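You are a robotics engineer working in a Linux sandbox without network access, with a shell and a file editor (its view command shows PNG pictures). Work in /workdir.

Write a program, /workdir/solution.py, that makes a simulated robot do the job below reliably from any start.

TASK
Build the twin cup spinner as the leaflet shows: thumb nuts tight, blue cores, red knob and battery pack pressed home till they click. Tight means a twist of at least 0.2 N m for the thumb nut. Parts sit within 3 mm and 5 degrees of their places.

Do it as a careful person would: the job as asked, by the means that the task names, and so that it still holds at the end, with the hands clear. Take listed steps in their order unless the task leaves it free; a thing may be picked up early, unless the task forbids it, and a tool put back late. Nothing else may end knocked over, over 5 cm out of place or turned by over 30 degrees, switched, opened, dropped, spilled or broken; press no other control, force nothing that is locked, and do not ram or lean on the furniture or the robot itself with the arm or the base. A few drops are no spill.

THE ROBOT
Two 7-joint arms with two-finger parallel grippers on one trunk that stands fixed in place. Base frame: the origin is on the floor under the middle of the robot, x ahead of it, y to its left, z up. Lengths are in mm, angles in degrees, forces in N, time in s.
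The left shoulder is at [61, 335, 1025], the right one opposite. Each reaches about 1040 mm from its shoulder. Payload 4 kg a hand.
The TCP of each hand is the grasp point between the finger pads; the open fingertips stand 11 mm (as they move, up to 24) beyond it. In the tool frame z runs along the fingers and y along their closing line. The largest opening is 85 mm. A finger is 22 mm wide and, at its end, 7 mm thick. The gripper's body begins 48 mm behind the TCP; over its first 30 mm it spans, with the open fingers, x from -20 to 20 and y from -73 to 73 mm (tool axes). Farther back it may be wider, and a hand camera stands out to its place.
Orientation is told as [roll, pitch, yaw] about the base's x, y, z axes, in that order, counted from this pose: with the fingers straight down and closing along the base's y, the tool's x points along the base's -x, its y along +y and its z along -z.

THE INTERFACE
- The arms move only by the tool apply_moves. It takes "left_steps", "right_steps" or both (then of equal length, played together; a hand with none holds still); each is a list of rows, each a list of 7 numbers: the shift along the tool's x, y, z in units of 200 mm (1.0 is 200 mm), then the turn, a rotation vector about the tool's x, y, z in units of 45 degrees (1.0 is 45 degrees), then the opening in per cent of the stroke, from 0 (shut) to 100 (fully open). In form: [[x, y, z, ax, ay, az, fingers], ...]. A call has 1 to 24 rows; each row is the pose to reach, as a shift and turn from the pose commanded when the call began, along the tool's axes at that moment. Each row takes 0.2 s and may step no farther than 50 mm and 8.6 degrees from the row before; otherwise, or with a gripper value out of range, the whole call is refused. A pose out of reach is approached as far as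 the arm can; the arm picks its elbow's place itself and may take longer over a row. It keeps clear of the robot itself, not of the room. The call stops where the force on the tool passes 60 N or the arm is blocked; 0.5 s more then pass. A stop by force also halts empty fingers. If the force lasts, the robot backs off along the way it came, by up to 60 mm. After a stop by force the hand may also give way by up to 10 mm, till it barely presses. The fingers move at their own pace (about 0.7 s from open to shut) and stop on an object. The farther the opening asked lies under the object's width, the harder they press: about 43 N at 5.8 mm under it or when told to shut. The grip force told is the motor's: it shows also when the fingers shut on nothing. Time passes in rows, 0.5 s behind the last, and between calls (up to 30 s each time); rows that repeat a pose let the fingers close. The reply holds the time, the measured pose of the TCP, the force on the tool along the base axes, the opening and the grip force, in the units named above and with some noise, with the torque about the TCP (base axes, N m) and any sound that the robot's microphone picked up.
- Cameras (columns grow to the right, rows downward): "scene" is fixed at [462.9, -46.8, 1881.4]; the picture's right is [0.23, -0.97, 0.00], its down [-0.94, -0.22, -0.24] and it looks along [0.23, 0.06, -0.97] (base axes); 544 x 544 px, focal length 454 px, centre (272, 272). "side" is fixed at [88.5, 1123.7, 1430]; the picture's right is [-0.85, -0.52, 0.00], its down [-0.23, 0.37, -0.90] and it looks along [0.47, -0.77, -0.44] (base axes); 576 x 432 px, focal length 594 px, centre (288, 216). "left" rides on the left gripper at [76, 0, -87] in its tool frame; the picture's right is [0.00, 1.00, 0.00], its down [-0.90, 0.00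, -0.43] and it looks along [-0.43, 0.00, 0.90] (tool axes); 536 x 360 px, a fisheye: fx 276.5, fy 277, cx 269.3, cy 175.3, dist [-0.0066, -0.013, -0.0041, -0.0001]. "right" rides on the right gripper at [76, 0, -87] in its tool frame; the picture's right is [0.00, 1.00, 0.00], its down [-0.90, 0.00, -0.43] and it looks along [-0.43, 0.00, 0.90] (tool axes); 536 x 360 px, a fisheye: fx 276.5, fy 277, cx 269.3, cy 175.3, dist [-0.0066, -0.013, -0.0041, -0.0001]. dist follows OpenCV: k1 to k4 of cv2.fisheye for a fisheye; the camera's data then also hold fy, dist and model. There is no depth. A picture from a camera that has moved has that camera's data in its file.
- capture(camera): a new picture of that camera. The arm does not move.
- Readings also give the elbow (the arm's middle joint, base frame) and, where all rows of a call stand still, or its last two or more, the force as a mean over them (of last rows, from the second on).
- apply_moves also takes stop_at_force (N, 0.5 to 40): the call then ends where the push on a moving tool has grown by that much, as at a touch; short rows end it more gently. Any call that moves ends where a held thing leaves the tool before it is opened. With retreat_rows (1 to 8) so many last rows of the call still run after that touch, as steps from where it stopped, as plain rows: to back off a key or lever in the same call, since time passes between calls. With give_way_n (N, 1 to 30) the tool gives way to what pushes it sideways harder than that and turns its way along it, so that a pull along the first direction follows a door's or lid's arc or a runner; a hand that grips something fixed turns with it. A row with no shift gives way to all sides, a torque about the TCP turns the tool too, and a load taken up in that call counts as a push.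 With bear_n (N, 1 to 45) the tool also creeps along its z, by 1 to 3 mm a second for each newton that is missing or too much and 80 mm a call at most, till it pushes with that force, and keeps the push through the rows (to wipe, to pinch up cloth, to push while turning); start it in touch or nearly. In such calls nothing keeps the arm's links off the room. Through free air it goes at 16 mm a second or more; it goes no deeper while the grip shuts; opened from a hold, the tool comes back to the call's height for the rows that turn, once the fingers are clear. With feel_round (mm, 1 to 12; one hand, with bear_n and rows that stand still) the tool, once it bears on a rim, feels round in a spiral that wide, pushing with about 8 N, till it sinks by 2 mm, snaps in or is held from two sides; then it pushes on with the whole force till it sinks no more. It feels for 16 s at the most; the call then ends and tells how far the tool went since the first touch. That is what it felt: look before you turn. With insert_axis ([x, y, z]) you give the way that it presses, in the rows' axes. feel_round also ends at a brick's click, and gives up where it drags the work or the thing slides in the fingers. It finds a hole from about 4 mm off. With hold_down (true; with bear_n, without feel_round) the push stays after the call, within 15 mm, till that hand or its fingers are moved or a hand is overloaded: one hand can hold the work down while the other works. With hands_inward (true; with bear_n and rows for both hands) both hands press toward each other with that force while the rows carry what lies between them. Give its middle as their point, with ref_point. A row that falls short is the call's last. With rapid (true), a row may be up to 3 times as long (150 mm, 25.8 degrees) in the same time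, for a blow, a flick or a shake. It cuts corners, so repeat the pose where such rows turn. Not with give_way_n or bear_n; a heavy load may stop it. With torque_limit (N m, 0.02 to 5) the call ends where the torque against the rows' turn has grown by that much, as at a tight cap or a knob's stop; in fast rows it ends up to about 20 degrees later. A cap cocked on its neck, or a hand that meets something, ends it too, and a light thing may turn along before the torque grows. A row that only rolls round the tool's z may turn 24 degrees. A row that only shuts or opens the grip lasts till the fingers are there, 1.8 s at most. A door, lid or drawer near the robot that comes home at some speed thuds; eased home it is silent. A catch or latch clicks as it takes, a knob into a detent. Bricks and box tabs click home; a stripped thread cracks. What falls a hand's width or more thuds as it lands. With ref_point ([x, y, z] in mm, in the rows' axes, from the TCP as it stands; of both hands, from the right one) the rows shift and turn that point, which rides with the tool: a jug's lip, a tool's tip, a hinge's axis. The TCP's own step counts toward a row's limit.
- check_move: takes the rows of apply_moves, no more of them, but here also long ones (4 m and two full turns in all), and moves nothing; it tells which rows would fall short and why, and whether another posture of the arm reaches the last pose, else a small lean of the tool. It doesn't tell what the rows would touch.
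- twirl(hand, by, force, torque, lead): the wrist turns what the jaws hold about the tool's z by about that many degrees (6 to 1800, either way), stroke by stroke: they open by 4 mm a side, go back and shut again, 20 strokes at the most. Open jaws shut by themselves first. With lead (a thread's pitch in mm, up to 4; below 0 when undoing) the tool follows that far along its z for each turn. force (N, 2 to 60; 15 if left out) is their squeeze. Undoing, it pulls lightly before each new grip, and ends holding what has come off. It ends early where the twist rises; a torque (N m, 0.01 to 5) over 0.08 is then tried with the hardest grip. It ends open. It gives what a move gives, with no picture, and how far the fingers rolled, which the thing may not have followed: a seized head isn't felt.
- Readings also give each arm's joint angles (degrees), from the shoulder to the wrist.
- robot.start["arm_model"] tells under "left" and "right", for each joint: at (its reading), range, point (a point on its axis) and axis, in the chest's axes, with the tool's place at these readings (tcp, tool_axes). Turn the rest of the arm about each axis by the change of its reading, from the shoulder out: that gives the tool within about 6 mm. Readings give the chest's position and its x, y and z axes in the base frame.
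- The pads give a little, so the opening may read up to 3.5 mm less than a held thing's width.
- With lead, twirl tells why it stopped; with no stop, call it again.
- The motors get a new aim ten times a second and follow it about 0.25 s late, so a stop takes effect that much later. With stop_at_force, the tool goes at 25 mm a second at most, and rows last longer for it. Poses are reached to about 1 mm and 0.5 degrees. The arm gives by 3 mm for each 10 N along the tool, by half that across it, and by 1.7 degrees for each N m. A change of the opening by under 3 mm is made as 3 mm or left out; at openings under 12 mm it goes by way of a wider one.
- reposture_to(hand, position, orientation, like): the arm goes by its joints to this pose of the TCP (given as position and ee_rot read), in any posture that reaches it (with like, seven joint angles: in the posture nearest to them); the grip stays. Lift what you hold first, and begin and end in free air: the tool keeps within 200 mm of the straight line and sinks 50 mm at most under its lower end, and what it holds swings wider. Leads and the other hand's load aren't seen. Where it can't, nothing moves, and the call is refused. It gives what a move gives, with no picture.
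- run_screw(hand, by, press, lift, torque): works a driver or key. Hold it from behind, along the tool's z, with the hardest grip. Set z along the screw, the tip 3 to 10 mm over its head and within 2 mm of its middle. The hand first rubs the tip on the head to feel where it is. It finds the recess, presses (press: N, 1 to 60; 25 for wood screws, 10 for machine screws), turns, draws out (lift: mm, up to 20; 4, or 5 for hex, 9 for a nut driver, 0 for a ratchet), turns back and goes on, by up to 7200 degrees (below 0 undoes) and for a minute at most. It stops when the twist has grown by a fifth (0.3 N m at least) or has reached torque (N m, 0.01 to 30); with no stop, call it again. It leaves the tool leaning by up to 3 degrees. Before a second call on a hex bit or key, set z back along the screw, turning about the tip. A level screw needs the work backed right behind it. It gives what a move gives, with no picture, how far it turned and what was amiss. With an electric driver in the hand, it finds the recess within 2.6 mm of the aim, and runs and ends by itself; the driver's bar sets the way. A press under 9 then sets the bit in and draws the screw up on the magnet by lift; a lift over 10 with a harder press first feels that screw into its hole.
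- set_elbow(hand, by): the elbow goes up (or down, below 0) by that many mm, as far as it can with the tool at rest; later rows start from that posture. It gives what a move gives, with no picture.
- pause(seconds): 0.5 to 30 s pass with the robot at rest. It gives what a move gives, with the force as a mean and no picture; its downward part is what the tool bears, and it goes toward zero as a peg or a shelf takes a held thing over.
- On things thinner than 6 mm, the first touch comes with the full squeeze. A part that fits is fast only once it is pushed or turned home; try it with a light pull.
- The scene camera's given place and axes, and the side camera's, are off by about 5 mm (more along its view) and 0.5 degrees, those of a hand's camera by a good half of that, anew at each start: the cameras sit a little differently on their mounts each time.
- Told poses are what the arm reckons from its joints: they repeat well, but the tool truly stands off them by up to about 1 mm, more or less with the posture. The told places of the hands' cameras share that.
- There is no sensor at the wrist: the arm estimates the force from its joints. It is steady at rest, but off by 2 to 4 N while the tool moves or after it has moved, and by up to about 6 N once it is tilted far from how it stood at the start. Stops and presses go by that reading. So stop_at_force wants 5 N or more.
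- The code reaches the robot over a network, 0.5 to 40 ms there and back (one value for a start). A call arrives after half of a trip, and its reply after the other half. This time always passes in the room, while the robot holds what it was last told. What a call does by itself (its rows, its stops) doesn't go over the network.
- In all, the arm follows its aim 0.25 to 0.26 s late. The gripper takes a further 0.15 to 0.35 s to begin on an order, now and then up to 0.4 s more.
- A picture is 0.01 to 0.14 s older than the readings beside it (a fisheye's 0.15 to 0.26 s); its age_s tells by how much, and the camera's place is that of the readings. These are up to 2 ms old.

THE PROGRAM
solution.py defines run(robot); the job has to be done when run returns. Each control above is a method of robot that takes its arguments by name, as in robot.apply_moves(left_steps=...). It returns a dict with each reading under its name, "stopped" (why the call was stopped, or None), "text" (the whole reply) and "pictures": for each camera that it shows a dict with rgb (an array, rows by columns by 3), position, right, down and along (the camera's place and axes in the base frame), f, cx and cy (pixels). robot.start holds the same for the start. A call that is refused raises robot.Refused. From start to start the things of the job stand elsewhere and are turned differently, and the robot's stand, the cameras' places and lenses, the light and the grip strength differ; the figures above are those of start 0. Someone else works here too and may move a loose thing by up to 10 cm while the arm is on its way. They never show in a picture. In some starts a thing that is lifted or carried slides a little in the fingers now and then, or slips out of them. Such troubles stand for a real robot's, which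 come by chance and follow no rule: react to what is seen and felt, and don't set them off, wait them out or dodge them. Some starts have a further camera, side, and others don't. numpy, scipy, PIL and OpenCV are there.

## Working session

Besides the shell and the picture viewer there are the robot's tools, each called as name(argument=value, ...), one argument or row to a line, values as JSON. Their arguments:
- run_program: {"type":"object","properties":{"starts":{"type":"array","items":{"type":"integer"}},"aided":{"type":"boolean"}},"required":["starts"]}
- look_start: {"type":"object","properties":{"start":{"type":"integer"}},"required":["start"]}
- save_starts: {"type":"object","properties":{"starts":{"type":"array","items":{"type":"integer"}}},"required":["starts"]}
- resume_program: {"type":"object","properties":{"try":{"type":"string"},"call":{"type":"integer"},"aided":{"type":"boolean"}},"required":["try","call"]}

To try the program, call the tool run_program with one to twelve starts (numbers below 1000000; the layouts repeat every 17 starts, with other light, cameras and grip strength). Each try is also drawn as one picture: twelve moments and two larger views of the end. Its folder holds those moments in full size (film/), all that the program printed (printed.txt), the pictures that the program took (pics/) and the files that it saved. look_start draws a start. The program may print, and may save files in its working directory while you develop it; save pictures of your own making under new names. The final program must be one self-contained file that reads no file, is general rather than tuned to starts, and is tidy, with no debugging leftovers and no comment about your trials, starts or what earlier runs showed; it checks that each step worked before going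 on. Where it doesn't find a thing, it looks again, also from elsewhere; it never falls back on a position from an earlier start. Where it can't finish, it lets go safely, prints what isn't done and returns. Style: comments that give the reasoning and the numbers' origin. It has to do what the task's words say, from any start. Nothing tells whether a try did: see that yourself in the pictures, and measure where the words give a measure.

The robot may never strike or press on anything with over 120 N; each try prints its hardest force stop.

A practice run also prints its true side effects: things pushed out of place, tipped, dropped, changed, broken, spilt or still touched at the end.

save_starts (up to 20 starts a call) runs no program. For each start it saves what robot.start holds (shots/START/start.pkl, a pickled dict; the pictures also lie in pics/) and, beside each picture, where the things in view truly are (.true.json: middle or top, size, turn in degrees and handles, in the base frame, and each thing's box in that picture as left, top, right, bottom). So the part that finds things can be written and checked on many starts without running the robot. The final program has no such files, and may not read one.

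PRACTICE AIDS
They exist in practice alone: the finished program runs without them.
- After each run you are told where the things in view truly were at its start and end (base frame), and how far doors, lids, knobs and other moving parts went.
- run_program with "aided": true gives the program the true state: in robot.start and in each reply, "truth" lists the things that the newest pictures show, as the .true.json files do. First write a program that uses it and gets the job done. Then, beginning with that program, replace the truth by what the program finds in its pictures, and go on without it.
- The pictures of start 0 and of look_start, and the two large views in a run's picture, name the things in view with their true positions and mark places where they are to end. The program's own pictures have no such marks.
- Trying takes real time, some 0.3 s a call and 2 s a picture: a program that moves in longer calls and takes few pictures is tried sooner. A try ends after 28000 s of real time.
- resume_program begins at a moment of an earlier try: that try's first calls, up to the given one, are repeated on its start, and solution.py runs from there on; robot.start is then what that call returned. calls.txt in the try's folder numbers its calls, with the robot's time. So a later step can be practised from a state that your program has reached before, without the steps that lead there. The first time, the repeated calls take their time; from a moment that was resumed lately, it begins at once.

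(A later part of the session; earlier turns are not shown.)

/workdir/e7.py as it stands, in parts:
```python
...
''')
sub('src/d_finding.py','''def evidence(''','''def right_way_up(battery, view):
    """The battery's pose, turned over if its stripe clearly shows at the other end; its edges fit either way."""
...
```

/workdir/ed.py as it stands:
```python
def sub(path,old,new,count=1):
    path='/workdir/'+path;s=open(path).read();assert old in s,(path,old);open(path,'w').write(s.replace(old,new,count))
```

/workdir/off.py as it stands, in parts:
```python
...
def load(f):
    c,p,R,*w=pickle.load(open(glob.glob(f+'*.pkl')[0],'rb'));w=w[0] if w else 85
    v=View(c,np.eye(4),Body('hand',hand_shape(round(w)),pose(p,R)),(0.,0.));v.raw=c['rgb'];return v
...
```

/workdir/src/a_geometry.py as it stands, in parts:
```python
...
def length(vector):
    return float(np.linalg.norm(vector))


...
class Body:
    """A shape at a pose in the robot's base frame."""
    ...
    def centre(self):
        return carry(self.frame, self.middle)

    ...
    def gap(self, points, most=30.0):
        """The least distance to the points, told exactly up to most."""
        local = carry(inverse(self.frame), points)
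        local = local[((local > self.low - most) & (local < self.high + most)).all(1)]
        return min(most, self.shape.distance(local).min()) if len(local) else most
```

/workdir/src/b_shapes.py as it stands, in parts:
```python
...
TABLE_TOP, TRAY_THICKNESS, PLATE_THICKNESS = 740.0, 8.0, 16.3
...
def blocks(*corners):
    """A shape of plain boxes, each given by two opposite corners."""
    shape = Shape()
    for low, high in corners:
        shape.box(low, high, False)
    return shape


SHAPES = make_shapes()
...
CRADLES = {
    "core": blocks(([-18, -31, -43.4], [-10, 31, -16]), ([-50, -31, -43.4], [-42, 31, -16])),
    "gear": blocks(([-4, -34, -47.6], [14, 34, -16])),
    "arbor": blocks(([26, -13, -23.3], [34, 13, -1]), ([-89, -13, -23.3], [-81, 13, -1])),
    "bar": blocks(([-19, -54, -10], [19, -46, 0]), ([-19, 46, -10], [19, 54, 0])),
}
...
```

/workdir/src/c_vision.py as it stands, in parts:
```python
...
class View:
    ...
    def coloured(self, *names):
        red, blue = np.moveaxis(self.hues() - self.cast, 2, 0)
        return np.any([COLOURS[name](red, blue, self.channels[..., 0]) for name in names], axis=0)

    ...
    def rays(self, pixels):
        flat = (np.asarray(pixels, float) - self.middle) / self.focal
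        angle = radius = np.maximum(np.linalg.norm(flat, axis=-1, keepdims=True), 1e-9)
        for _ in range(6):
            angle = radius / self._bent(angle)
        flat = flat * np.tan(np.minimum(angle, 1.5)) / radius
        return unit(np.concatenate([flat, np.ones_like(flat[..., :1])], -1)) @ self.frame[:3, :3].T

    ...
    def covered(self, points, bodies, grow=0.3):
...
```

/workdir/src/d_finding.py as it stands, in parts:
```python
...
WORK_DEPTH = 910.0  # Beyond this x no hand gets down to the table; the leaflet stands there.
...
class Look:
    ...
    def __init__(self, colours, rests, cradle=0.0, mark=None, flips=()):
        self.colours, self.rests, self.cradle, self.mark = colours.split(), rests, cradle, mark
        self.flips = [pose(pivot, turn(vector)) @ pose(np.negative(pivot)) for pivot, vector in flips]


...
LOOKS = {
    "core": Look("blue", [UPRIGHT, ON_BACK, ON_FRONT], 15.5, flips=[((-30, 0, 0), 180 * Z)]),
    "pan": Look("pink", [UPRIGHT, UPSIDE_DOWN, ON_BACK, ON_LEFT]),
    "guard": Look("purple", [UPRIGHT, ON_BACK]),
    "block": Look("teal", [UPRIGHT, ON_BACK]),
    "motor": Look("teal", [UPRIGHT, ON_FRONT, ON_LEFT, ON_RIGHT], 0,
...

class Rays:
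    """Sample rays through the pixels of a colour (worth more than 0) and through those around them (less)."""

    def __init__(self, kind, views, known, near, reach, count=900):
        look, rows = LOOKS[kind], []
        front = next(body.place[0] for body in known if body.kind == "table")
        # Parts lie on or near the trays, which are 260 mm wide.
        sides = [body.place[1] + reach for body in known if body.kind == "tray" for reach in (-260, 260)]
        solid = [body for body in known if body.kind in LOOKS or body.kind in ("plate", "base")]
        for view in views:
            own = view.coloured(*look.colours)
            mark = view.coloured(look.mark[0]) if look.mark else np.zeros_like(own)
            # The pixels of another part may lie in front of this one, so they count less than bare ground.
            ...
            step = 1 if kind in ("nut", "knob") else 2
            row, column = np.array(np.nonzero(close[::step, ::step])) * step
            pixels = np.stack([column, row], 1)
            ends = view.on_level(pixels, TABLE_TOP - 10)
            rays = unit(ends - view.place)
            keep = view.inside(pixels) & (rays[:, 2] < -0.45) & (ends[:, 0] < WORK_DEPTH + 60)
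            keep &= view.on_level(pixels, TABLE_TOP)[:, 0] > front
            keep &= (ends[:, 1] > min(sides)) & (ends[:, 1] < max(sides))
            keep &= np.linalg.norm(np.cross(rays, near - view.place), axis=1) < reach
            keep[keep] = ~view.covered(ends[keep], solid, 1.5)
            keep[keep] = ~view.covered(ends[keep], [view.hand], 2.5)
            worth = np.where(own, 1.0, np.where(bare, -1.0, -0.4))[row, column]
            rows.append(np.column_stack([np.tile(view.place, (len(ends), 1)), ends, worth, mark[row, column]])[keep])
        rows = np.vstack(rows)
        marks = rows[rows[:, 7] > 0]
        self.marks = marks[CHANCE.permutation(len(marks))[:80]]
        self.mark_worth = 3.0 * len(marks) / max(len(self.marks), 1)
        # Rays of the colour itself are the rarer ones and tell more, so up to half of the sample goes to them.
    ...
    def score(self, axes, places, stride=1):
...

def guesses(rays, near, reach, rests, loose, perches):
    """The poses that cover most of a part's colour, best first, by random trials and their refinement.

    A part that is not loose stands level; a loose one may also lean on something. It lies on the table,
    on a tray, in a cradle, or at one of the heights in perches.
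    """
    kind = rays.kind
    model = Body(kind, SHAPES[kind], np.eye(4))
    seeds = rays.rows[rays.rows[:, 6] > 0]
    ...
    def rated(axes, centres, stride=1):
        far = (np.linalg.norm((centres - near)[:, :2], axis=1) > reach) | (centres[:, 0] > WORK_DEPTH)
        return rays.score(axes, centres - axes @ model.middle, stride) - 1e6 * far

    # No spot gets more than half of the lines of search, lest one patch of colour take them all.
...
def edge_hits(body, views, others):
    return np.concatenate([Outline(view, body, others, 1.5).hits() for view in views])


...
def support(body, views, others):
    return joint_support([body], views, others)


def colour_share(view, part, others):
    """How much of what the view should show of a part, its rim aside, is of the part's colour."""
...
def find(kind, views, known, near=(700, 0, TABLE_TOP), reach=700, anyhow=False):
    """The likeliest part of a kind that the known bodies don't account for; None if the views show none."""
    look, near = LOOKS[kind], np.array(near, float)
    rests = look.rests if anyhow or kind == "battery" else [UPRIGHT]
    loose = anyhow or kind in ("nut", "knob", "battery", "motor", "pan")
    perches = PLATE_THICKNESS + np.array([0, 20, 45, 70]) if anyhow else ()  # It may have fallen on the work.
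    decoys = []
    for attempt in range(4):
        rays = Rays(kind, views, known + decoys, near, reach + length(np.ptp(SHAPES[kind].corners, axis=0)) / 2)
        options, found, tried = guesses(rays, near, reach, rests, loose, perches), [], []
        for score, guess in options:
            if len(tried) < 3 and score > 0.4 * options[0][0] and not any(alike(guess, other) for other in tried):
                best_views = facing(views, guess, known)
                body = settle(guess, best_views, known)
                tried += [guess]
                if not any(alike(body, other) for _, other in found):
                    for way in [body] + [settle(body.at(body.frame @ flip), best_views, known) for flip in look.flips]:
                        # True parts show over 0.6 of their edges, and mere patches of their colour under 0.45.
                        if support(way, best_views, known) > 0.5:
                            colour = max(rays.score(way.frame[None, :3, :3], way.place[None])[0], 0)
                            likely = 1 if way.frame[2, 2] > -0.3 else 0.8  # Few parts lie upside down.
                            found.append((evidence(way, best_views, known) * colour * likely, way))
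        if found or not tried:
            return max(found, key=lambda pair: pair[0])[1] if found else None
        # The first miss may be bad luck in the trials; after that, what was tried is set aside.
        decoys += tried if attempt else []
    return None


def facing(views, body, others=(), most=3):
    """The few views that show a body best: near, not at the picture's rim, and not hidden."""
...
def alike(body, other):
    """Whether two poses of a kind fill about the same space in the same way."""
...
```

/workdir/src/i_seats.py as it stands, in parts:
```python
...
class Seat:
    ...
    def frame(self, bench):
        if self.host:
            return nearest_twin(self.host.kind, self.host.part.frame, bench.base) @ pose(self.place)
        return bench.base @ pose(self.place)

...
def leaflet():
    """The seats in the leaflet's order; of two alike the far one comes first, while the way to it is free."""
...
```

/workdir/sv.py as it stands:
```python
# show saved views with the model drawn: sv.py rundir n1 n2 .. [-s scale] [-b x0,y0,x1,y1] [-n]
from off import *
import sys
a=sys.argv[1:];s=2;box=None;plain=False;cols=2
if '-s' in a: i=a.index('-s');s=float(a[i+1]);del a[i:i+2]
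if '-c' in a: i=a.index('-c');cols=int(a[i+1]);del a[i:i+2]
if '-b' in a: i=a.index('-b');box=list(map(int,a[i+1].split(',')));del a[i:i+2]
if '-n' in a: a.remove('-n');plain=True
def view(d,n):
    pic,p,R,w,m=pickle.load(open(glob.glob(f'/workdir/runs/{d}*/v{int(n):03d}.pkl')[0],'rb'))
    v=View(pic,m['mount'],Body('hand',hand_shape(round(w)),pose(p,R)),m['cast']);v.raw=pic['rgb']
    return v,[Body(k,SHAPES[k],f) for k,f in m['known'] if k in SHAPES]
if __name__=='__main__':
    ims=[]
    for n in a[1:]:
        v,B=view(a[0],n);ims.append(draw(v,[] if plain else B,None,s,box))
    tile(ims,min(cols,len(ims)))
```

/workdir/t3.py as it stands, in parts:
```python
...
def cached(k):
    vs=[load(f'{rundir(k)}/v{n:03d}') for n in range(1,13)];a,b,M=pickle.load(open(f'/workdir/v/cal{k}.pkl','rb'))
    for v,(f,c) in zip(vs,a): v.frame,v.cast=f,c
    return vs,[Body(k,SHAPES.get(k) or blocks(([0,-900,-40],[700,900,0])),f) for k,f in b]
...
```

View /workdir/runs/047_start36/film.png

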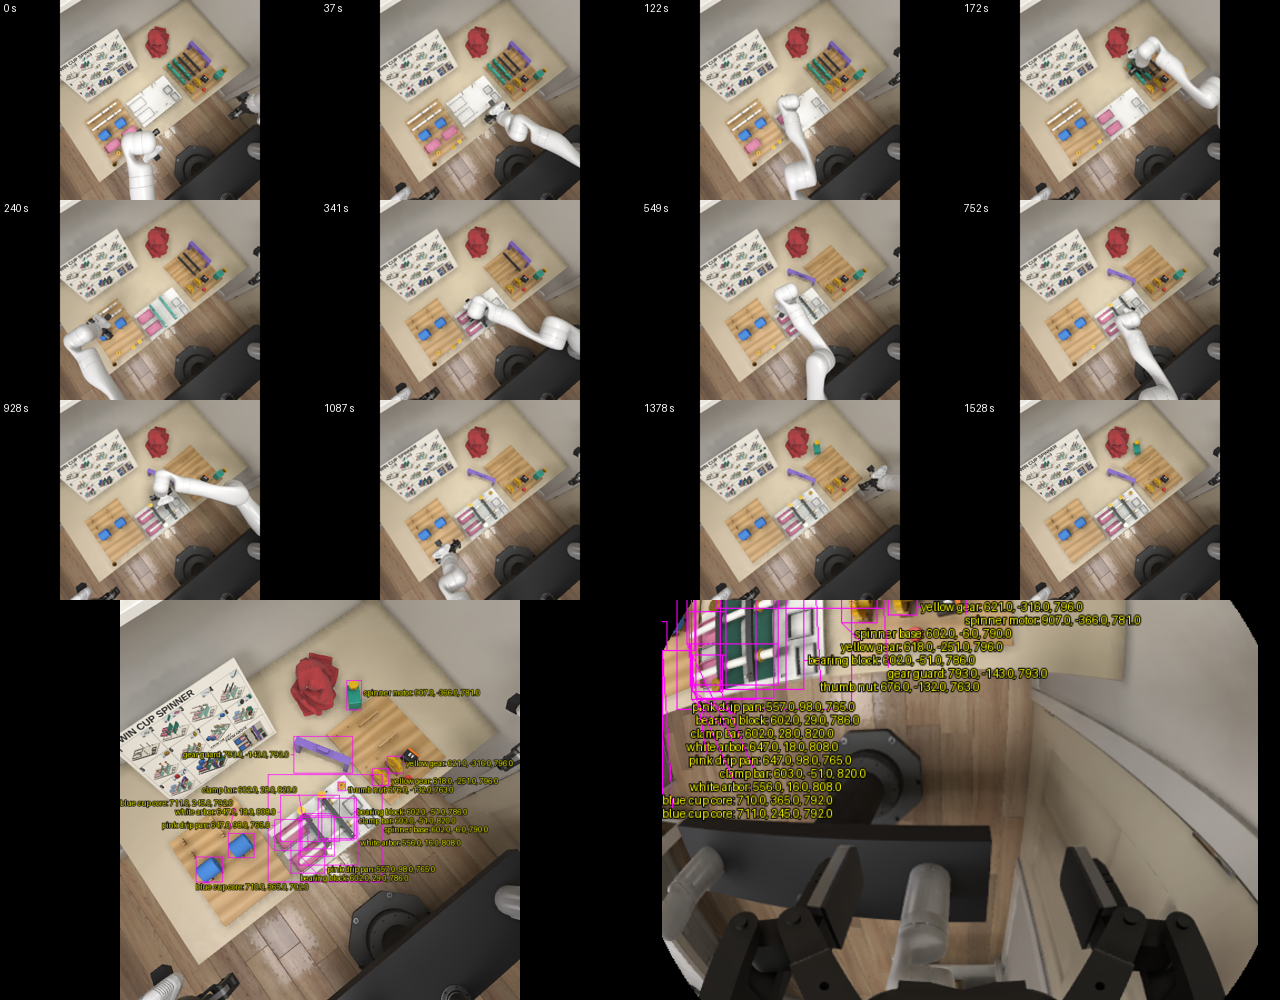

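```bash
cd /workdir; ls bak | tail -30 | tr '\n' ' '; for f in bak/src_0*/d_finding.py; do echo $f; grep -n "solid = \|view.covered(ends" $f | head -4; done | tail -24; sed -n 20,151p src/b_shapes.py
```

```text
final_036.py solution_046.py src_0310 src_033 src_034 src_035 src_041 src_046 src_0810 47:        solid = [body for body in known if body.kind in LOOKS or body.kind in ("plate", "base")]
62:            keep[keep] = ~view.covered(ends[keep], solid, 1.5)
63:            keep[keep] = ~view.covered(ends[keep], [view.hand], 2.5)
296:    solid = [other for other in others if other is not body and other.kind in LOOKS]
bak/src_035/d_finding.py
47:        solid = [body for body in known if body.kind in LOOKS or body.kind in ("plate", "base")]
62:            keep[keep] = ~view.covered(ends[keep], solid, 1.5)
63:            keep[keep] = ~view.covered(ends[keep], [view.hand], 2.5)
170:    here, there = (view.covered(ends, [Body("stripe", stripe, frame)]).sum() for frame in frames)
bak/src_041/d_finding.py
49:        solid = [body for body in known if body.kind in LOOKS or body.kind in ("plate", "base")]
65:            keep[keep] = ~view.covered(ends[keep], solid, 1.5)
66:            keep[keep] = ~view.covered(ends[keep], [view.hand], 2.5)
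174:    here, there = (view.covered(ends, [Body("stripe", stripe, frame)]).sum() for frame in frames)
bak/src_046/d_finding.py
49:        solid = [body for body in known if body.kind in LOOKS or body.kind in ("plate", "base")]
65:            keep[keep] = ~view.covered(ends[keep], solid, 1.5)
66:            keep[keep] = ~view.covered(ends[keep], [view.hand], 2.5)
174:    here, there = (view.covered(ends, [Body("stripe", stripe, frame)]).sum() for frame in frames)
bak/src_0810/d_finding.py
47:        solid = [body for body in known if body.kind in LOOKS or body.kind in ("plate", "base")]
62:            keep[keep] = ~view.covered(ends[keep], solid, 1.5)
64:                keep[keep] = ~view.covered(ends[keep], [view.hand], 2.5)
296:    solid = [other for other in others if other is not body and other.kind in LOOKS]
    s = {kind: Shape(step) for kind, step in dict(
        plate=6, base=4, pan=2, block=4, arbor=3, bar=4, nut=1.7, gear=2.2, core=2.5, battery=2, motor=2.2,
        knob=1.7, guard=4, tray=8).items()}
    s["plate"].box([-158.9, -98.9, -PLATE_THICKNESS], [158.9, 98.9, 0], False)
    corners = np.array([[1, 1, 0], [-1, 1, 0], [-1, -1, 0], [1, -1, 0]]) * [158.9, 98.9, 0]
    for a, b in zip(corners, np.roll(corners, 1, axis=0)):
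        s["plate"].line(a, b)
    s["base"].fence([MOTOR_X, 0, 0], (21.65, 21.65), 3.85, SOCKET_TOP)
    s["base"].fence([*BATTERY_XY, 0], (16.6, 24.6), 3.0, SOCKET_TOP)
    # A pan's thin rim shows two edges a millimetre apart, so it is fitted by the border of its magenta.
    s["pan"].tint = np.array([0, 1.5, -1])
    for half in ([49.6, 21, 0], [43.8, 26.8, 0], [47.5, 24.7, 0]):
        s["pan"].box(np.negative(half), half + 3 * Z, False)
    for z, x, radius in ((0, 43, 6.6), (17.9, 42.2, 7.7)):
        angles = np.radians([quarter + step for quarter in range(0, 360, 90) for step in (0, 30, 60, 90)])
        rim = np.repeat([[x, 20.2, z], [-x, 20.2, z], [-x, -20.2, z], [x, -20.2, z]], 4, 0)
        rim[:, :2] += radius * np.stack([np.cos(angles), np.sin(angles)], 1)
        for a, b in zip(rim, np.roll(rim, 1, axis=0)):
            s["pan"].line(a, b)
    s["block"].box([-6.9, -87.8, 0], [6.9, 87.8, 43.8], False)
    s["block"].box([-6.9, -36.35, 0], [6.9, 36.35, BLOCK_TOP], False)
    s["block"].prism(mirrored([(87.8, 0), (87.8, BLOCK_TOP), (53.65, BLOCK_TOP), (53.65, 43.8), (36.35, 43.8),
                               (36.35, BLOCK_TOP)], -6.9), X * 13.8)
    s["bar"].box([-6.95, -87.85, 0], [6.95, 87.85, 7.7])
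    s["guard"].box([-12.9, -95.8, 86.2], [12.9, 95.8, 89.4], False)
    s["guard"].box([-6.7, -19.6, 89.4], [6.7, 19.6, 105])
    s["guard"].prism(mirrored([(80, 86.2), (80, 0), (95.8, 0), (95.8, 89.4)], -12.9), X * 25.8)
    for side in (-1, 1):
        for x in BLOCK_X:
            s["base"].rod(2, [x, side * STUD_Y, 0], STUD_TOP - 1.7, 2.85, rims=(1,))
        s["base"].rod(2, [GUARD_X, side * 88, 0], 16, 2.85, rims=(1,))
        s["base"].fence([PAN_X, side * ARBOR_Y, 0], (50.45, 28.55), 3.5, 2.8)
        s["pan"].box([-44.5, side * 26, 3], [44.5, side * 27.9, 18], False)
        s["pan"].box([side * 48, -22.5, 3], [side * 49.9, 22.5, 18], False)
        for end in (-1, 1):
            s["pan"].rod(2, [end * 45.8, side * 23.8, 3], 15, 2.5, False)
        s["block"].box([-6.9, side * 53.65, 0], [6.9, side * 87.8, BLOCK_TOP], False)
        s["block"].ring(2, [0, side * STUD_Y, BLOCK_TOP], 3.5)
        s["bar"].ring(2, [0, side * STUD_Y, 7.7], 3.4)
        s["guard"].box([-12.9, side * 80, 0], [12.9, side * 95.8, 89.4], False)
    s["arbor"].rod(0, [-110.2, 0, 0], 220.4, 7.9, rims=(1,))
    s["arbor"].rod(0, [-112.8, 0, 0], 3, 6.2, False)
    s["arbor"].ring(0, [-112.8, 0, 0], 6.2)
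    for x, thickness in ((-1.4, 3.8), (57, 3.8), (83, 2)):
        s["arbor"].rod(0, [x - thickness / 2, 0, 0], thickness, 11.75)
    s["nut"].rod(2, [0, 0, 0], 4, 6.5, rims=(0,))
    s["nut"].rod(2, [0, 0, 4], 9.9, 12.8)
    s["gear"].rod(0, [0, 0, 0], 9.9, 31.4)
    s["gear"].rod(0, [9.9, 0, 0], 14.1, 12.95)
    for end in (0, 1):
        s["nut"].ring(2, [0, 0, 13.9 * end], 3.0)
        s["gear"].ring(0, [24 * end, 0, 0], 8.05)
    s["core"].rod(0, [-54.3, 0, 0], 52.2, 27.95)
    for x, radius in ((0, 26), (-59.9, 23.4)):
        s["core"].rod(0, [x, 0, 0], 6 if x else -3, radius, False)
        s["core"].ring(0, [x, 0, 0], radius)
    s["core"].ring(0, [0, 0, 0], 9.7)
    s["battery"].box([-15.9, -23.8, 0], [15.9, 23.8, 39.6], rounding=1.5)
    for x in (-15.9, 15.9):
        s["battery"].line([x, -20, 30.8], [x, 20, 30.8])
    s["motor"].box([-20.8, -20.8, 0], [20.8, 20.8, MOTOR_TOP], rounding=2.6)
    s["motor"].rod(2, [0, 0, MOTOR_TOP], 11.4, 2.85, rims=(1,))
    s["motor"].rod(0, [-43.4, 0, ARBOR_Z], 22.6, 2.85, rims=())
    s["motor"].rod(0, [-53.2, 0, ARBOR_Z], 9.8, 16.4)
    s["knob"].rod(2, [0, 0, 0], 8, 12.7, rims=(0,))
    s["knob"].rod(2, [0, 0, 8], 7.3, 11.9, rims=(1,))
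    s["knob"].ring(2, [0, 0, 0], 3.0)
    s["tray"].box([-165, -130, -TRAY_THICKNESS], [165, 130, 0])
    return s


def blocks(*corners):
    """A shape of plain boxes, each given by two opposite corners."""
    shape = Shape()
    for low, high in corners:
        shape.box(low, high, False)
    return shape


SHAPES = make_shapes()
# The trays' cradles, in the axes of the part that each holds.
CRADLES = {
    "core": blocks(([-18, -31, -43.4], [-10, 31, -16]), ([-50, -31, -43.4], [-42, 31, -16])),
    "gear": blocks(([-4, -34, -47.6], [14, 34, -16])),
    "arbor": blocks(([26, -13, -23.3], [34, 13, -1]), ([-89, -13, -23.3], [-81, 13, -1])),
    "bar": blocks(([-19, -54, -10], [19, -46, 0]), ([-19, 46, -10], [19, 54, 0])),
}
ROUND = {"arbor": 0, "gear": 0, "core": 0, "nut": 2, "knob": 2, "stud": 2}  # the axis that each is round about
TWOFOLD = ("pan", "block", "bar", "battery", "guard", "tray")  # the same after half a turn about z
WIDEST = 85.1


def tip_reach(opening):
    """How far the fingertips stand beyond the TCP: they swing on 57.5 mm links, and stand at 11 mm when open."""
    return np.sqrt(57.5 ** 2 - (opening / 2 - 5.7) ** 2) - 33.0


@functools.lru_cache(maxsize=None)
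def hand_shape(opening, whole=False):
    """The gripper in the tool's axes at an opening in whole mm; whole adds the cameras and the wrist."""
    s, tip, half, shut = Shape(), tip_reach(opening), opening / 2 + 0.15, 1 - opening / WIDEST
    knuckle = [62.1 - 6.6 * shut ** 2, -87.6 + 23.8 * shut]  # where the outer link meets its crank
    for side in (-1, 1):
        s.box([-11, side * half, tip - 38], [11, side * (half + 6.8), tip - (0 if whole else 3)], False)
        if not whole:
            s.box([-8.5, side * half, tip - 4], [8.5, side * (half + 6.8), tip], False)
        s.box([-8, side * (half + 6), tip - 38], [8, side * (half + 14), tip - 11], False)
        s.box([-19.5, side * (half + 1), tip - 62], [19.5, side * (half + 15), tip - 41], False)
        s.box([-14, side * half, tip - 62], [14, side * (half + 32), tip - 43], False)
        s.box([-19.5, side * min(half, 8), -80], [19.5, side * (half + 12), tip - 55], False)
        for y, z in np.linspace([half + 25.7, tip - 51], knuckle, 4)[1:]:
            s.box([-14, side * 20, z - 8], [14, side * (y + 7), z + 10], False)
    s.box([-30, -38, -150], [30, 38, -62], False)
    if whole:
        s.box([30, -17, -128], [102, 17, -78], False)
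        s.box([30, -48, -165], [82, 48, -130], False)
        s.box([-57, -24, -114], [-30, 24, -68], False)
        s.rod(2, [0, 0, -355], 270, 47, False)
    return s


def pad_edges(opening):
    """The edges of the finger pads that the hand's own camera sees."""
    s, tip, half = Shape(0.8), tip_reach(opening), opening / 2 + 0.15
    s.box([0, 0, -61], [1, 1, -60], False)
    for side in (-1, 1):
        s.line([-11, side * half, tip - 6], [-11, side * half, tip - 33])
        s.line([-6, side * half, tip], [6, side * half, tip])
        s.line([8.4, side * (half + 1.5), tip], [8.4, side * (half + 6), tip])
        s.line([11, side * (half + 6.5), tip - 4], [11, side * (half + 6.5), tip - 10])
        s.line([11, side * (half + 1.5), tip - 37.5], [11, side * (half + 6), tip - 37.5])
    return s
```

```bash
cd /workdir; sed -n 70,237p src/a_geometry.py; cat t14.py | head -60; cat t6.py | head -50
```

```text
    return (angle + 180.0) % 360.0 - 180.0


def spread(low, high, step):
    return np.linspace(low, high, int(np.ceil((high - low) / step - 1e-6)) + 1)


class Shape:
    """A rigid thing in its own axes: boxes and rods that fill it, and the edges that a picture shows.

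    An edge sample is a point, its tangent, a radius and an outward direction. With a radius the
    sample lies on the axis of a round surface, whose outline depends on the viewpoint.
    """

    def __init__(self, step=3.0):
        self.step = step
        self.boxes, self.rods = [], []
        self.edges = np.zeros((0, 10))
        self.tint = None  # a mix of a picture's channels; if set, only the border of that colour is fitted

    def _add(self, points, tangents, radius=0.0, outward=(0, 0, 0)):
        rows = np.zeros((len(points), 10))
        rows[:, :3], rows[:, 3:6], rows[:, 6], rows[:, 7:] = points, tangents, radius, outward
        self.edges = np.vstack([self.edges, rows])

    def line(self, start, end, radius=0.0, outward=(0, 0, 0)):
        start, end = np.array(start, float), np.array(end, float)
        count = max(1, int(length(end - start) / self.step + 0.37))
        share = (np.arange(count)[:, None] + 0.5) / count
        self._add(start + (end - start) * share, unit(end - start), radius, outward)

    def ring(self, axis, centre, radius):
        count = max(12, int(2 * np.pi * radius / self.step))
        angle = np.arange(count)[:, None] * 2 * np.pi / count
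        a, b = np.eye(3)[(axis + 1) % 3], np.eye(3)[(axis + 2) % 3]
        self._add(np.add(centre, radius * (np.cos(angle) * a + np.sin(angle) * b)),
                  np.cos(angle) * b - np.sin(angle) * a)

    def prism(self, corners, depth):
        """The edges of a flat outline drawn out along the vector depth."""
        corners = np.array(corners, float)
        for a, b in zip(corners, np.roll(corners, 1, axis=0)):
            self.line(a, b)
            self.line(a + depth, b + depth)
            self.line(a, a + depth)

    def box(self, low, high, edges=True, rounding=0.0):
        low, high = np.minimum(low, high), np.maximum(low, high)
        centre, half = (low + high) / 2, (high - low) / 2
        self.boxes.append((centre, half, rounding))
        for axis, a, b in itertools.product(range(3), (-1, 1), (-1, 1)) if edges else ():
            corner = np.roll([0, a, b], axis)
            middle = centre + corner * (half - rounding)
            along = np.eye(3)[axis] * (half[axis] - rounding)
            self.line(middle - along, middle + along, rounding, unit(corner))

    def rod(self, axis, start, span, radius, edges=True, rims=(0, 1)):
        start = np.array(start, float)
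        along = np.eye(3)[axis] * span
        self.rods.append((axis, start + along / 2, radius, abs(span) / 2))
        if edges:
            self.line(start, start + along, radius)
            for end in rims:
                self.ring(axis, start + along * end, radius)

    def fence(self, centre, inner, wall, height, edges=True):
        """Four walls that stand on centre round an opening with the half sides inner."""
        centre = np.array(centre, float)
        outer = np.add(inner, wall)
        for side in (-1, 1):
            self.box(centre + [side * inner[0], -outer[1], 0], centre + [side * outer[0], outer[1], height], False)
            self.box(centre + [-outer[0], side * inner[1], 0], centre + [outer[0], side * outer[1], height], False)
        for a, b in (inner, outer) if edges else ():
            self.prism(centre + [[a, b, 0], [-a, b, 0], [-a, -b, 0], [a, -b, 0]], Z * height)

    def corners(self):
        """The outermost points of all the solids."""
        signs = np.array(list(itertools.product((-1, 1), repeat=3)))
        out = [c + h * signs for c, h, _ in self.boxes]
        angle = np.arange(16) * np.pi / 8
        for axis, c, r, h in self.rods:
            rim = [np.stack([np.full(16, end), r * np.cos(angle), r * np.sin(angle)], 1) for end in (-h, h)]
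            out.append(c + np.roll(np.vstack(rim), axis, axis=1))
        return np.vstack(out)

    def skin(self):
        """Points all over the surface, closer together on small solids."""
        points = []
        for c, h, _ in self.boxes:
            step = np.clip(np.sort(h)[1] / 2, 4, 14)
            grid = np.stack(np.meshgrid(*[spread(-e, e, step) for e in h]), -1).reshape(-1, 3)
            points.append(c + grid[(np.abs(grid) > h - 1e-6).any(axis=1)])
        for axis, c, r, h in self.rods:
            step = np.clip(r / 2, 4, 14)
            along, angle = np.meshgrid(spread(-h, h, step), spread(0, 2 * np.pi, min(step / r, 0.8)))
            grid = np.stack([along, r * np.cos(angle), r * np.sin(angle)], -1).reshape(-1, 3)
            points.append(c + np.roll(np.vstack([grid, [[h, 0, 0], [-h, 0, 0]]]), axis, axis=1))
        return np.vstack(points)

    def distance(self, points):
        """Signed distance of each point from the shape."""
        best = np.full(len(points), np.inf)
        beyond = [np.abs(points - c) - h for c, h, _ in self.boxes]
        for axis, c, r, h in self.rods:
            q = np.roll(points - c, -axis, axis=1)
            beyond.append(np.stack([np.abs(q[:, 0]) - h, np.hypot(q[:, 1], q[:, 2]) - r], 1))
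        for q in beyond:
            outside = np.maximum(q, 0)
            best = np.minimum(best, np.sqrt((outside * outside).sum(1)) + np.minimum(q.max(1), 0))
        return best

    def hides(self, eye, points, grow):
        """Which points the shape, grown by that much, covers from the eye (one for all, or one for each)."""
        ray = np.ascontiguousarray((points - eye).T, np.float32)
        ray[np.abs(ray) < 1e-6] = 1e-6
        eye = np.ascontiguousarray(np.atleast_2d(eye).T, np.float32)
        hidden = np.zeros(len(points), bool)
        for c, h, rounding in self.boxes:
            middle = (np.float32(c[:, None]) - eye) / ray
            half = np.float32(np.maximum(h + grow - 0.3 * rounding, 0.1)[:, None]) / np.abs(ray)
            hidden |= np.maximum((middle - half).max(0), 0) < np.minimum((middle + half).min(0), 1)
        for axis, c, r, h in self.rods:
            o, i, j = np.float32(c[:, None]) - eye, (axis + 1) % 3, (axis + 2) % 3
            level, depth = o[axis] / ray[axis], float(h + grow) / np.abs(ray[axis])
            square = ray[i] ** 2 + ray[j] ** 2
            middle = (ray[i] * o[i] + ray[j] * o[j]) / square
            miss = (ray[i] * o[j] - ray[j] * o[i]) ** 2 / square
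            half = np.sqrt(np.maximum(float(r + grow) ** 2 - miss, 0) / square)
            hidden |= (np.maximum(np.maximum(level - depth, middle - half), 0)
                       < np.minimum(np.minimum(level + depth, middle + half), 1))
        return hidden


class Body:
    """A shape at a pose in the robot's base frame."""

    def __init__(self, kind, shape, frame):
        self.kind, self.shape, self.frame = kind, shape, np.array(frame, float)
        self.views = []  # the pictures in which it was found
        self.low, self.high = shape.corners.min(0), shape.corners.max(0)
        self.middle, self.radius = (self.low + self.high) / 2, length(self.high - self.low) / 2

    @property
    def place(self):
        return self.frame[:3, 3]

    @property
    def centre(self):
        return carry(self.frame, self.middle)

    @property
    def corners(self):
        return carry(self.frame, self.shape.corners)

    @property
    def skin(self):
        return carry(self.frame, self.shape.skin)

    def at(self, frame):
        return Body(self.kind, self.shape, frame)

    def gap(self, points, most=30.0):
        """The least distance to the points, told exactly up to most."""
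        local = carry(inverse(self.frame), points)
        local = local[((local > self.low - most) & (local < self.high + most)).all(1)]
        return min(most, self.shape.distance(local).min()) if len(local) else most
# dry run with a dropped part: t14.py layout seed
from t5 import *
import t5
t5.log=lambda *a:None
def dropped(k,rng,only=None):
    vs,_=cached(k)
    for idx,rests in ((0,[UPSIDE_DOWN,ON_LEFT,UPRIGHT]),(2,[ON_BACK]),(4,[UPRIGHT]),(6,[ON_BACK,ON_BACK,ON_BACK]),(8,[ON_BACK,UPSIDE_DOWN]),(12,[ON_BACK,ON_FRONT,UPRIGHT]),(14,[ON_BACK,ON_FRONT,UPRIGHT]),(16,[UPSIDE_DOWN,ON_LEFT]),(17,[ON_FRONT,ON_LEFT]),(18,[ON_BACK,UPSIDE_DOWN]),(19,[ON_BACK])):
      for rest in rests:
        b=bench(k);b.clutter=find_clutter(vs,b.known);b.set_base(home_of_base(b));seats=leaflet()
        s=seats[idx]
        if only and s.kind not in only: continue
        for q in seats[:idx]:
            p=next(p for p in b.loose if p.kind==q.kind);p.frame=q.frame(b);q.attach(b,p)
        same=[p for p in b.loose if p.kind==s.kind];part=same[0]
        for p in same[1:]: b.loose.remove(p)
        spots=list(itertools.islice(free_spots(b,part,rest,4,part.centre+rng.normal(size=3)*25,False),1))[0]
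        part.frame=spots[rng.integers(len(spots))]
        t=time.process_time();line=f'{k} {s.kind} up={part.frame[2,:3].round()} at {part.centre.round()} yaw {bearing(part.frame[:3,1]):.0f}'
        try:
            for _ in range(6):
                p,plan,final=next_carry(b,s);f=lambda g:'%.0f/%.0f'%(length(lean_and_roll(g)[0]),lean_and_roll(g)[1])
                line+=f' [{"" if final else p.kind+"->"+str(plan.goal[:3,3].round())} {plan.arm.name[0]} c{plan.cost:.0f} {f(p.frame@plan.grip)} {f(plan.goal@plan.grip)}]'
                p.frame=plan.goal if final or p.kind!="bar" else lowered(levelled(p.at(plan.goal)),b.known).frame;plan.arm.frame=plan.goal@plan.grip
                if final: break
            else: line+=' NOT FINAL'
        except Trouble as e: line+=' TROUBLE '+str(e)
        print(line+' %.0fs'%(time.process_time()-t),flush=True)
dropped(int(sys.argv[1]),np.random.default_rng(int(sys.argv[2])),sys.argv[3:])
# dry run of the whole plan on the surveyed layouts
from t5 import *
import t5
QUIET=[True]
def dry(k):
    b=bench(k);vs,_=cached(k);b.clutter=find_clutter(vs,b.known);b.set_base(home_of_base(b));out=[f'== {k} home y {b.base[1,3]:.0f}']
    t5.log=lambda *a:None
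    for s in leaflet():
        t=time.process_time();line=s.kind
        try:
            for _ in range(5):
                part,plan,final=next_carry(b,s);f=lambda g:'%.0f/%.0f'%(length(lean_and_roll(g)[0]),lean_and_roll(g)[1])
                line+=f' [{"" if final else part.kind+"->"+str(plan.goal[:3,3].round())} {plan.arm.name[0]} c{plan.cost:.1f} w{plan.width:.0f} {f(part.frame@plan.grip)} {f(plan.goal@plan.grip)}]'
                part.frame=plan.goal;plan.arm.frame=plan.goal@plan.grip
                if final: b.loose.remove(part);b.work.append(part);s.part=part;break
        except Trouble as e:
            line+=' TROUBLE '+str(e);s.part=Body(s.kind,SHAPES[s.kind],s.frame(b));b.work.append(s.part)
        out.append(line+' %.0fs'%(time.process_time()-t))
    print(*[l for l in out if '-v' in sys.argv or '==' in l or '->' in l or 'TROUBLE' in l or max(map(float,re.findall(r' c(-?[0-9.]+)',l)))>5],sep='\n',flush=True)
import re
if __name__=='__main__':
    for k in sys.argv[1:]:
        if k!='-v': dry(int(k))
```

```bash
cd /workdir; awk '/STATE stock114/,/SETBACK/' runs/047_start36/log.txt | cut -c1-170; ls runs/047_start36/*.pkl | wc -l
```

```text
=== STATE stock114 call 114 t 1269 real 332
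NUT believed [ 740.73 -431.12  748.  ] y138.6 t0.0
--- seat 11 nut
plan nut NONE 1.6s
plan nut NONE 2.5s
plan nut right cost 1.2 w 25.3 open 39/33 at [0.  0.  5.5] | lean 0 roll 19 far 689 | lean 0 roll 60 far 563 0.7s
plan motor right cost 1.9 w 41.6 open 56/50 at [ 2.07  0.   48.27] | lean 15 roll -90 far 678 | lean 15 roll -30 far 692 0.0s
  #115 t1288 14 r  733.1 -423.6 880.3 | 0.2 15.0 89.7 F -0.1 0.2 0.8 w 85.3 
  view 42 right
review motor [ 732.77 -435.32  748.27] y-90.5 t0.0 moved [-0.3  -0.11  0.37] [ 0.   -0.   -0.35] 0.75/174 0.1s
  #117 t1290 4 r  733.3 -422.1 852.3 | -0.2 15.2 89.7 F 0.2 -0.2 -0.2 w 55.1 
  view 43 right
review motor [ 732.74 -435.39  748.38] y-90.4 t0.0 moved [ 0.07 -0.03  0.11] [ 0.   -0.    0.12] 0.70/172 0.1s
  #119 t1292 6 r stop=10 732.0 -431.7 818.4 | 0.2 14.9 89.3 F 0.6 1.3 0.5 w 55.1 
  #120 t1294 1 r  732.7 -431.9 818.2 | 0.2 14.9 89.6 F 0.2 0.6 -0.8 w 42.0 
  #121 t1295 4 r  732.6 -432.2 833.6 | 0.3 14.9 89.6 F 0.2 -0.2 -3.0 w 42.0 
  #122 t1297 5 r  731.5 -432.7 936.7 | 0.3 14.8 89.6 F 0.0 -0.3 -2.5 w 42.0 
  #123 t1299 9 r  816.1 -329.9 937.7 | -0.3 15.1 149.8 F 0.0 0.1 -2.7 w 42.0 
  view 44 right
load motor moved (tool axes) [ 0.62 -0.11  0.2 ] [ 0.08  0.26 -0.07] 0.72/126 0.1s
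  #125 t1302 7 r  814.2 -331.0 843.3 | 0.2 15.0 149.9 F 0.9 1.9 -2.9 w 42.0 
  #126 t1304 11 r stop=6 814.9 -330.1 828.3 | 0.2 15.0 149.9 F 0.2 0.0 0.2 w 42.0 stopped in row 5 (right hand): FORCE; 
  #128 t1306 1 r  815.1 -329.9 828.3 | 0.1 14.5 149.9 F 0.4 0.8 0.5 w 49.3 
  #129 t1308 2 r  813.6 -329.2 832.5 | 0.1 14.5 149.9 F 1.7 -0.3 -0.8 w 49.3 
  #130 t1309 5 r  806.8 -325.6 861.1 | 0.1 14.5 149.9 F 0.6 -1.3 -2.5 w 49.3 
plan nut right cost 1.2 w 25.3 open 39/33 at [ 0.  -0.   5.5] | lean 0 roll -41 far 689 | lean 0 roll 0 far 563 1.2s
  #131 t1312 2 r  807.6 -325.5 891.7 | 0.1 14.5 149.9 F 0.9 0.0 -2.5 w 85.3 
  #132 t1313 4 r  741.2 -431.6 877.8 | 0.1 0.1 138.8 F 0.0 1.5 1.0 w 85.3 
  view 45 right
TROUBLE in review the nut is not where it was seen
TROUBLE in fit_part the nut is not where it was seen
--- SETBACK the nut is not where it was seen @ build2 build fit_part fetch take review doubt
100
```

```bash
cd /workdir; cat > /tmp/e.py <<'E'
from ed import sub
sub('src/d_finding.py','''    def __init__(self, kind, views, known, near, reach, count=900):
''','''    def __init__(self, kind, views, known, near, reach, anyhow, count=900):
''')
sub('src/d_finding.py','''            keep[keep] = ~view.covered(ends[keep], solid, 1.5)
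            keep[keep] = ~view.covered(ends[keep], [view.hand], 2.5)
''','''            keep[keep] = ~view.covered(ends[keep], [view.hand], 2.5)
            for body in solid:
                taken = keep.copy()
                taken[keep] = view.covered(ends[keep], [body], 1.5)
                # A fallen part may lie in front of a known body, which then accounts only for its own colours.
                if anyhow and taken.any():
                    taken &= (own & view.coloured(*colours_of(body.kind)))[row, column]
                keep &= ~taken
''')
sub('src/d_finding.py','''class Rays:
''','''def colours_of(kind):
    if kind not in LOOKS:
        return ["white"] if kind == "plate" else ["white", "grey", "black"]
    return LOOKS[kind].colours + list(LOOKS[kind].mark or ())[:1]


class Rays:
''')
sub('src/d_finding.py','''        rays = Rays(kind, views, known + decoys, near, reach + length(np.ptp(SHAPES[kind].corners, axis=0)) / 2)
''','''        rays = Rays(kind, views, known + decoys, near, reach + length(np.ptp(SHAPES[kind].corners, axis=0)) / 2, anyhow)
''')
E
PYTHONPATH=.:$PYTHONPATH python3 /tmp/e.py; awk 'length>120' src/*.py; grep -n "near=\|reach=\|find(" src/*.py | grep -v "def refine"; grep "view \|STATE" runs/047_start36/log.txt | awk '/STATE/{print last, $0} {last=$2}'
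cat > t18.py <<'E'
from sv import *
import time
run='047_start36'
def state(tag):
    st=pickle.load(open(f'runs/{run}/state_{tag}.pkl','rb'))
    def body(k,f,sh,vs): return Body(k,SHAPES[k] if k in SHAPES else CRADLES[sh[0]] if k=='cradle' else blocks(sh),f)
    return [[body(*x) for x in st[k]] for k in ('scenery','work','loose')]
def desc(p,vs,K):
    if p is None: return 'None'
    nv=facing(vs,p,K)
    return '%s up %.2f sup %.2f n %d share %s pen %.1f'%(p.centre,p.frame[2,2],support(p,nv,K),len(edge_hits(p,nv,K)),np.array([colour_share(v,p,K) for v in nv]),min(b.gap(p.skin) for b in K if b.kind in LOOKS))
if __name__=='__main__':
  for tag,last in (('stock65',25),('stock114',41),('stock162',57)):
    sc,wk,lo=state(tag);vs=[view(run,n)[0] for n in range(last-11,last+1)]
    K=sc+wk+[p for p in lo if p.kind!='nut']
    print(tag,'was',desc([p for p in lo if p.kind=='nut'][0],vs,K))
    for anyhow in (False,False,True,True):
        t=time.time();print('  ',anyhow,desc(find('nut',vs,K,anyhow=anyhow),vs,K),'%.0fs'%(time.time()-t),flush=True)
E
export OMP_NUM_THREADS=1; python3 t18.py
```

```text
src/d_finding.py:299:def find(kind, views, known, near=(700, 0, TABLE_TOP), reach=700, anyhow=False):
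src/g_bench.py:115:                part = find(kind, views, self.known)
src/g_bench.py:117:                    part = find(kind, views, self.known, anyhow=True) or part
12 === STATE stock33 call 33 t 1103 real 86
25 === STATE stock65 call 65 t 1167 real 187
41 === STATE stock114 call 114 t 1269 real 332
57 === STATE stock162 call 162 t 1346 real 464
69 === STATE stock191 call 191 t 1408 real 543
81 === STATE stock220 call 220 t 1454 real 626
93 === STATE stock249 call 249 t 1505 real 711
stock65 was [ 579.14 -484.24  813.18] up 0.05 sup 0.58 n 38 share [0.48] pen -5.9
   False [ 584.38 -467.15  754.96] up 1.00 sup 0.64 n 36 share [0. 0.] pen -14.2 4s
   False [ 591.23 -460.68  754.94] up 1.00 sup 0.50 n 69 share [0.33 0.33] pen -14.2 1s
   True [ 677.55 -133.3   763.15] up -1.00 sup 0.55 n 310 share [0.93 0.98 0.84] pen 30.0 2s
   True [ 677.54 -133.3   763.14] up -1.00 sup 0.55 n 313 share [0.93 0.98 0.84] pen 30.0 2s
stock114 was [ 740.73 -431.12  754.95] up 1.00 sup 0.71 n 30 share [0. 0. 0.] pen -14.0
   False [ 741.02 -431.97  754.95] up 1.00 sup 0.74 n 37 share [0. 0. 0.] pen -14.0 3s
   False [ 738.2  -449.92  754.95] up 1.00 sup 0.67 n 21 share [0. 0.] pen -14.0 2s
   True [ 676.92 -131.45  763.19] up 1.00 sup 0.69 n 235 share [0.87 0.97 0.83] pen 30.0 2s
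   True [ 676.8  -131.53  763.27] up -1.00 sup 0.70 n 312 share [0.9  0.97 0.91] pen 30.0 2s
stock162 was [ 892.17 -371.28  746.93] up 1.00 sup 0.53 n 26 share [0.] pen -10.5
   False [ 902.92 -377.47  746.95] up 1.00 sup 0.41 n 17 share [0.] pen -11.7 1s
   False [ 624.48 -263.61  754.95] up -1.00 sup 0.40 n 167 share [0.03 0.   0.57] pen 6.6 1s
   True [ 676.72 -131.73  763.27] up -1.00 sup 0.72 n 318 share [0.98 0.98 0.93] pen 30.0 2s
   True [ 676.72 -131.72  763.27] up -1.00 sup 0.72 n 317 share [0.98 0.98 0.93] pen 30.0 2s
```

```bash
cd /workdir; cat > /tmp/e.py <<'E'
from ed import sub
f='src/d_finding.py'
sub(f,'''def colours_of(kind):
    if kind not in LOOKS:
        return ["white"] if kind == "plate" else ["white", "grey", "black"]
    return LOOKS[kind].colours + list(LOOKS[kind].mark or ())[:1]
''','''def colours_of(kind):
    """All the colours that a part shows, or the plate, or the base's studs and sockets."""
    if kind in LOOKS:
        return LOOKS[kind].colours + ([LOOKS[kind].mark[0]] if LOOKS[kind].mark else [])
    return ["white"] if kind == "plate" else ["white", "grey", "black"]
''')
sub(f,'def __init__(self, kind, views, known, near, reach, anyhow, count=900):','def __init__(self, kind, views, known, anyhow, count=900):')
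sub(f,'''            keep &= np.linalg.norm(np.cross(rays, near - view.place), axis=1) < reach
''','')
sub(f,'def guesses(rays, near, reach, rests, loose, perches):','def guesses(rays, rests, loose, perches):')
sub(f,'''        far = (np.linalg.norm((centres - near)[:, :2], axis=1) > reach) | (centres[:, 0] > WORK_DEPTH)
        return rays.score(axes, centres - axes @ model.middle, stride) - 1e6 * far
''','''        return rays.score(axes, centres - axes @ model.middle, stride) - 1e6 * (centres[:, 0] > WORK_DEPTH)
''')
sub(f,'''def find(kind, views, known, near=(700, 0, TABLE_TOP), reach=700, anyhow=False):
''','''def is_real(body, views, known):
    """True parts show over 0.6 of their edges, and mere patches of their colour under 0.45.

    One that is mostly hidden has too few edges to tell by, but can't be inside another part or lack its colour.
    """
    return (support(body, views, known) > 0.5 and max(colour_share(view, body, known) for view in views) > 0.3
            and all(other.gap(body.skin) > -4.5 for other in known if other.kind in LOOKS))


def find(kind, views, known, anyhow=False):
''')
sub(f,'look, near = LOOKS[kind], np.array(near, float)','look = LOOKS[kind]')
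sub(f,'''        rays = Rays(kind, views, known + decoys, near, reach + length(np.ptp(SHAPES[kind].corners, axis=0)) / 2, anyhow)
        options, found, tried = guesses(rays, near, reach, rests, loose, perches), [], []
''','''        rays = Rays(kind, views, known + decoys, anyhow)
        options, found, tried = guesses(rays, rests, loose, perches), [], []
''')
sub(f,'''                        # True parts show over 0.6 of their edges, and mere patches of their colour under 0.45.
                        if support(way, best_views, known) > 0.5:
''','''                        if is_real(way, best_views, known):
''')
E
PYTHONPATH=.:$PYTHONPATH python3 /tmp/e.py; awk 'length>120' src/*.py; cat t4.py; cat t5.py; ls cache* 2>/dev/null | head -30
```

```text
from t3 import *
def report(k,kinds=None):
    vs,known=cached(k);T=truth(k);t=time.time();out=str(k)
    for kind,look in LOOKS.items():
        for n in range([s.kind for s in leaflet()].count(kind)):
            b=find(kind,vs,known)
            if b is None: out+=f' | {kind} NONE';continue
            s=support(b,facing(vs,b,known),known);known.append(b);tt=[np.array(x['centre'])-b.centre for x in T if kind in x['name'].split()[-1]]
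            e=min(tt,key=length) if tt else None;tilt=angle_between(b.frame[:3,2],Z)
            if (tt and length(e)<3.2 or kind in ('nut','knob','battery')) and s>.66 and tilt<1 and (kind not in ('arbor','core','gear') or b.frame[1,0]<0): continue
            out+=' | %s %s yaw %.0f tilt %.0f sup %.2f'%(kind,('err %.0f %.0f %.0f'%tuple(e)) if tt and length(e)<15 else b.centre.round().astype(int),bearing(b.frame[:3,0]),tilt,s)
    pickle.dump([(b.kind,b.frame) for b in known],open(f'v/found{k}.pkl','wb'));print(out,'%.0fs'%(time.time()-t),flush=True)
if __name__=='__main__':
    for k in map(int,sys.argv[1:]): report(k)
# offline planning on the surveyed layouts
from t3 import *
import types
exec(open('dev/harness.py').read())
def log(*a): print(*a,flush=True)
def bench(k):
    r=types.SimpleNamespace(start=pickle.load(open(f'shots/{k}/start.pkl','rb')));b=Bench(r)
    B=[Body(a,SHAPES.get(a) or blocks(([0,-900,-40],[700,900,0])),f) for a,f in pickle.load(open(f'v/found{k}.pkl','rb'))]
    trays=B[3:5];b.work=B[1:3];b.loose=B[5:]
    b.scenery=B[:1]+trays+[Body("wall", blocks(([0, 0, 0], [1200, 500 * side, 2000])),pose([0, side * (max(side * tray.place[1] for tray in trays) + 335), 0])) for side in (-1, 1)]
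    for p in b.loose: b.note_cradle(p)
    for a in b.arms: a.frame=pose([470,370*a.side,960],FINGERS_DOWN)
    return b
if __name__=='__main__':
  for k in map(int,sys.argv[1:]):
    b=bench(k);h=home_of_base(b);print(k,pf(b.base),'gap %.0f'%b.work[0].at(h).gap(surroundings(b)),end=' ');plan_base_grips(b,base_path(b,h))
```

```bash
cd /workdir; export OMP_NUM_THREADS=1; mkdir -p v/oldfound; cp v/found*.pkl v/oldfound/; cat > t19.py <<'E'
from t4 import *
def rep(k):
    vs,known=cached(k);old=[Body(a,SHAPES[a],f) for a,f in pickle.load(open(f'v/oldfound/found{k}.pkl','rb')) if a in LOOKS];t=time.time();out=str(k);lo=(9,'');pen=(99,'')
    for kind in LOOKS:
        for n in range([s.kind for s in leaflet()].count(kind)):
            b=find(kind,vs,known)
            if b is None: out+=f' | {kind} NONE';continue
            nv=facing(vs,b,known);lo=min(lo,(round(max(colour_share(v,b,known) for v in nv),2),kind));pen=min(pen,(round(min([o.gap(b.skin) for o in known if o.kind in LOOKS]+[30]),1),kind))
            known.append(b)
            if not any(alike(b,o) for o in old if o.kind==kind): out+=' | %s differs %s up %.2f sup %.2f'%(kind,b.centre.round(),b.frame[2,2],support(b,nv,known))
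    print(out,'least share',*lo,'least gap',*pen,'%.0fs'%(time.time()-t),flush=True)
for k in map(int,sys.argv[1:]): rep(k)
E
(timeout 560 python3 t19.py 0 1 2 3 4 5 6 7 8 > /tmp/a.txt 2>&1) & timeout 560 python3 t19.py 9 10 11 12 13 14 15 16 > /tmp/b.txt 2>&1; wait; cat /tmp/a.txt /tmp/b.txt
```

```text
0 least share 0.8 battery least gap 15.7 gear 24s
1 least share 0.93 motor least gap 6.8 nut 25s
2 least share 0.89 motor least gap 15.5 gear 24s
3 least share 0.79 motor least gap 7.1 nut 25s
4 least share 0.79 motor least gap 15.5 gear 26s
5 least share 0.68 battery least gap 4.3 nut 59s
6 least share 0.77 motor least gap 15.8 gear 37s
7 least share 0.83 motor least gap 11.1 nut 25s
8 least share 0.85 motor least gap 14.3 battery 25s
9 least share 0.82 motor least gap 15.6 gear 22s
10 least share 0.85 motor least gap 15.2 nut 23s
11 least share 0.78 motor least gap 14.6 battery 23s
12 least share 0.78 battery least gap 13.3 nut 22s
13 least share 0.75 motor least gap 7.5 nut 24s
14 least share 0.79 motor least gap 15.4 gear 25s
15 least share 0.79 motor least gap 15.6 gear 44s
16 least share 0.8 motor least gap 15.6 gear 42s
```

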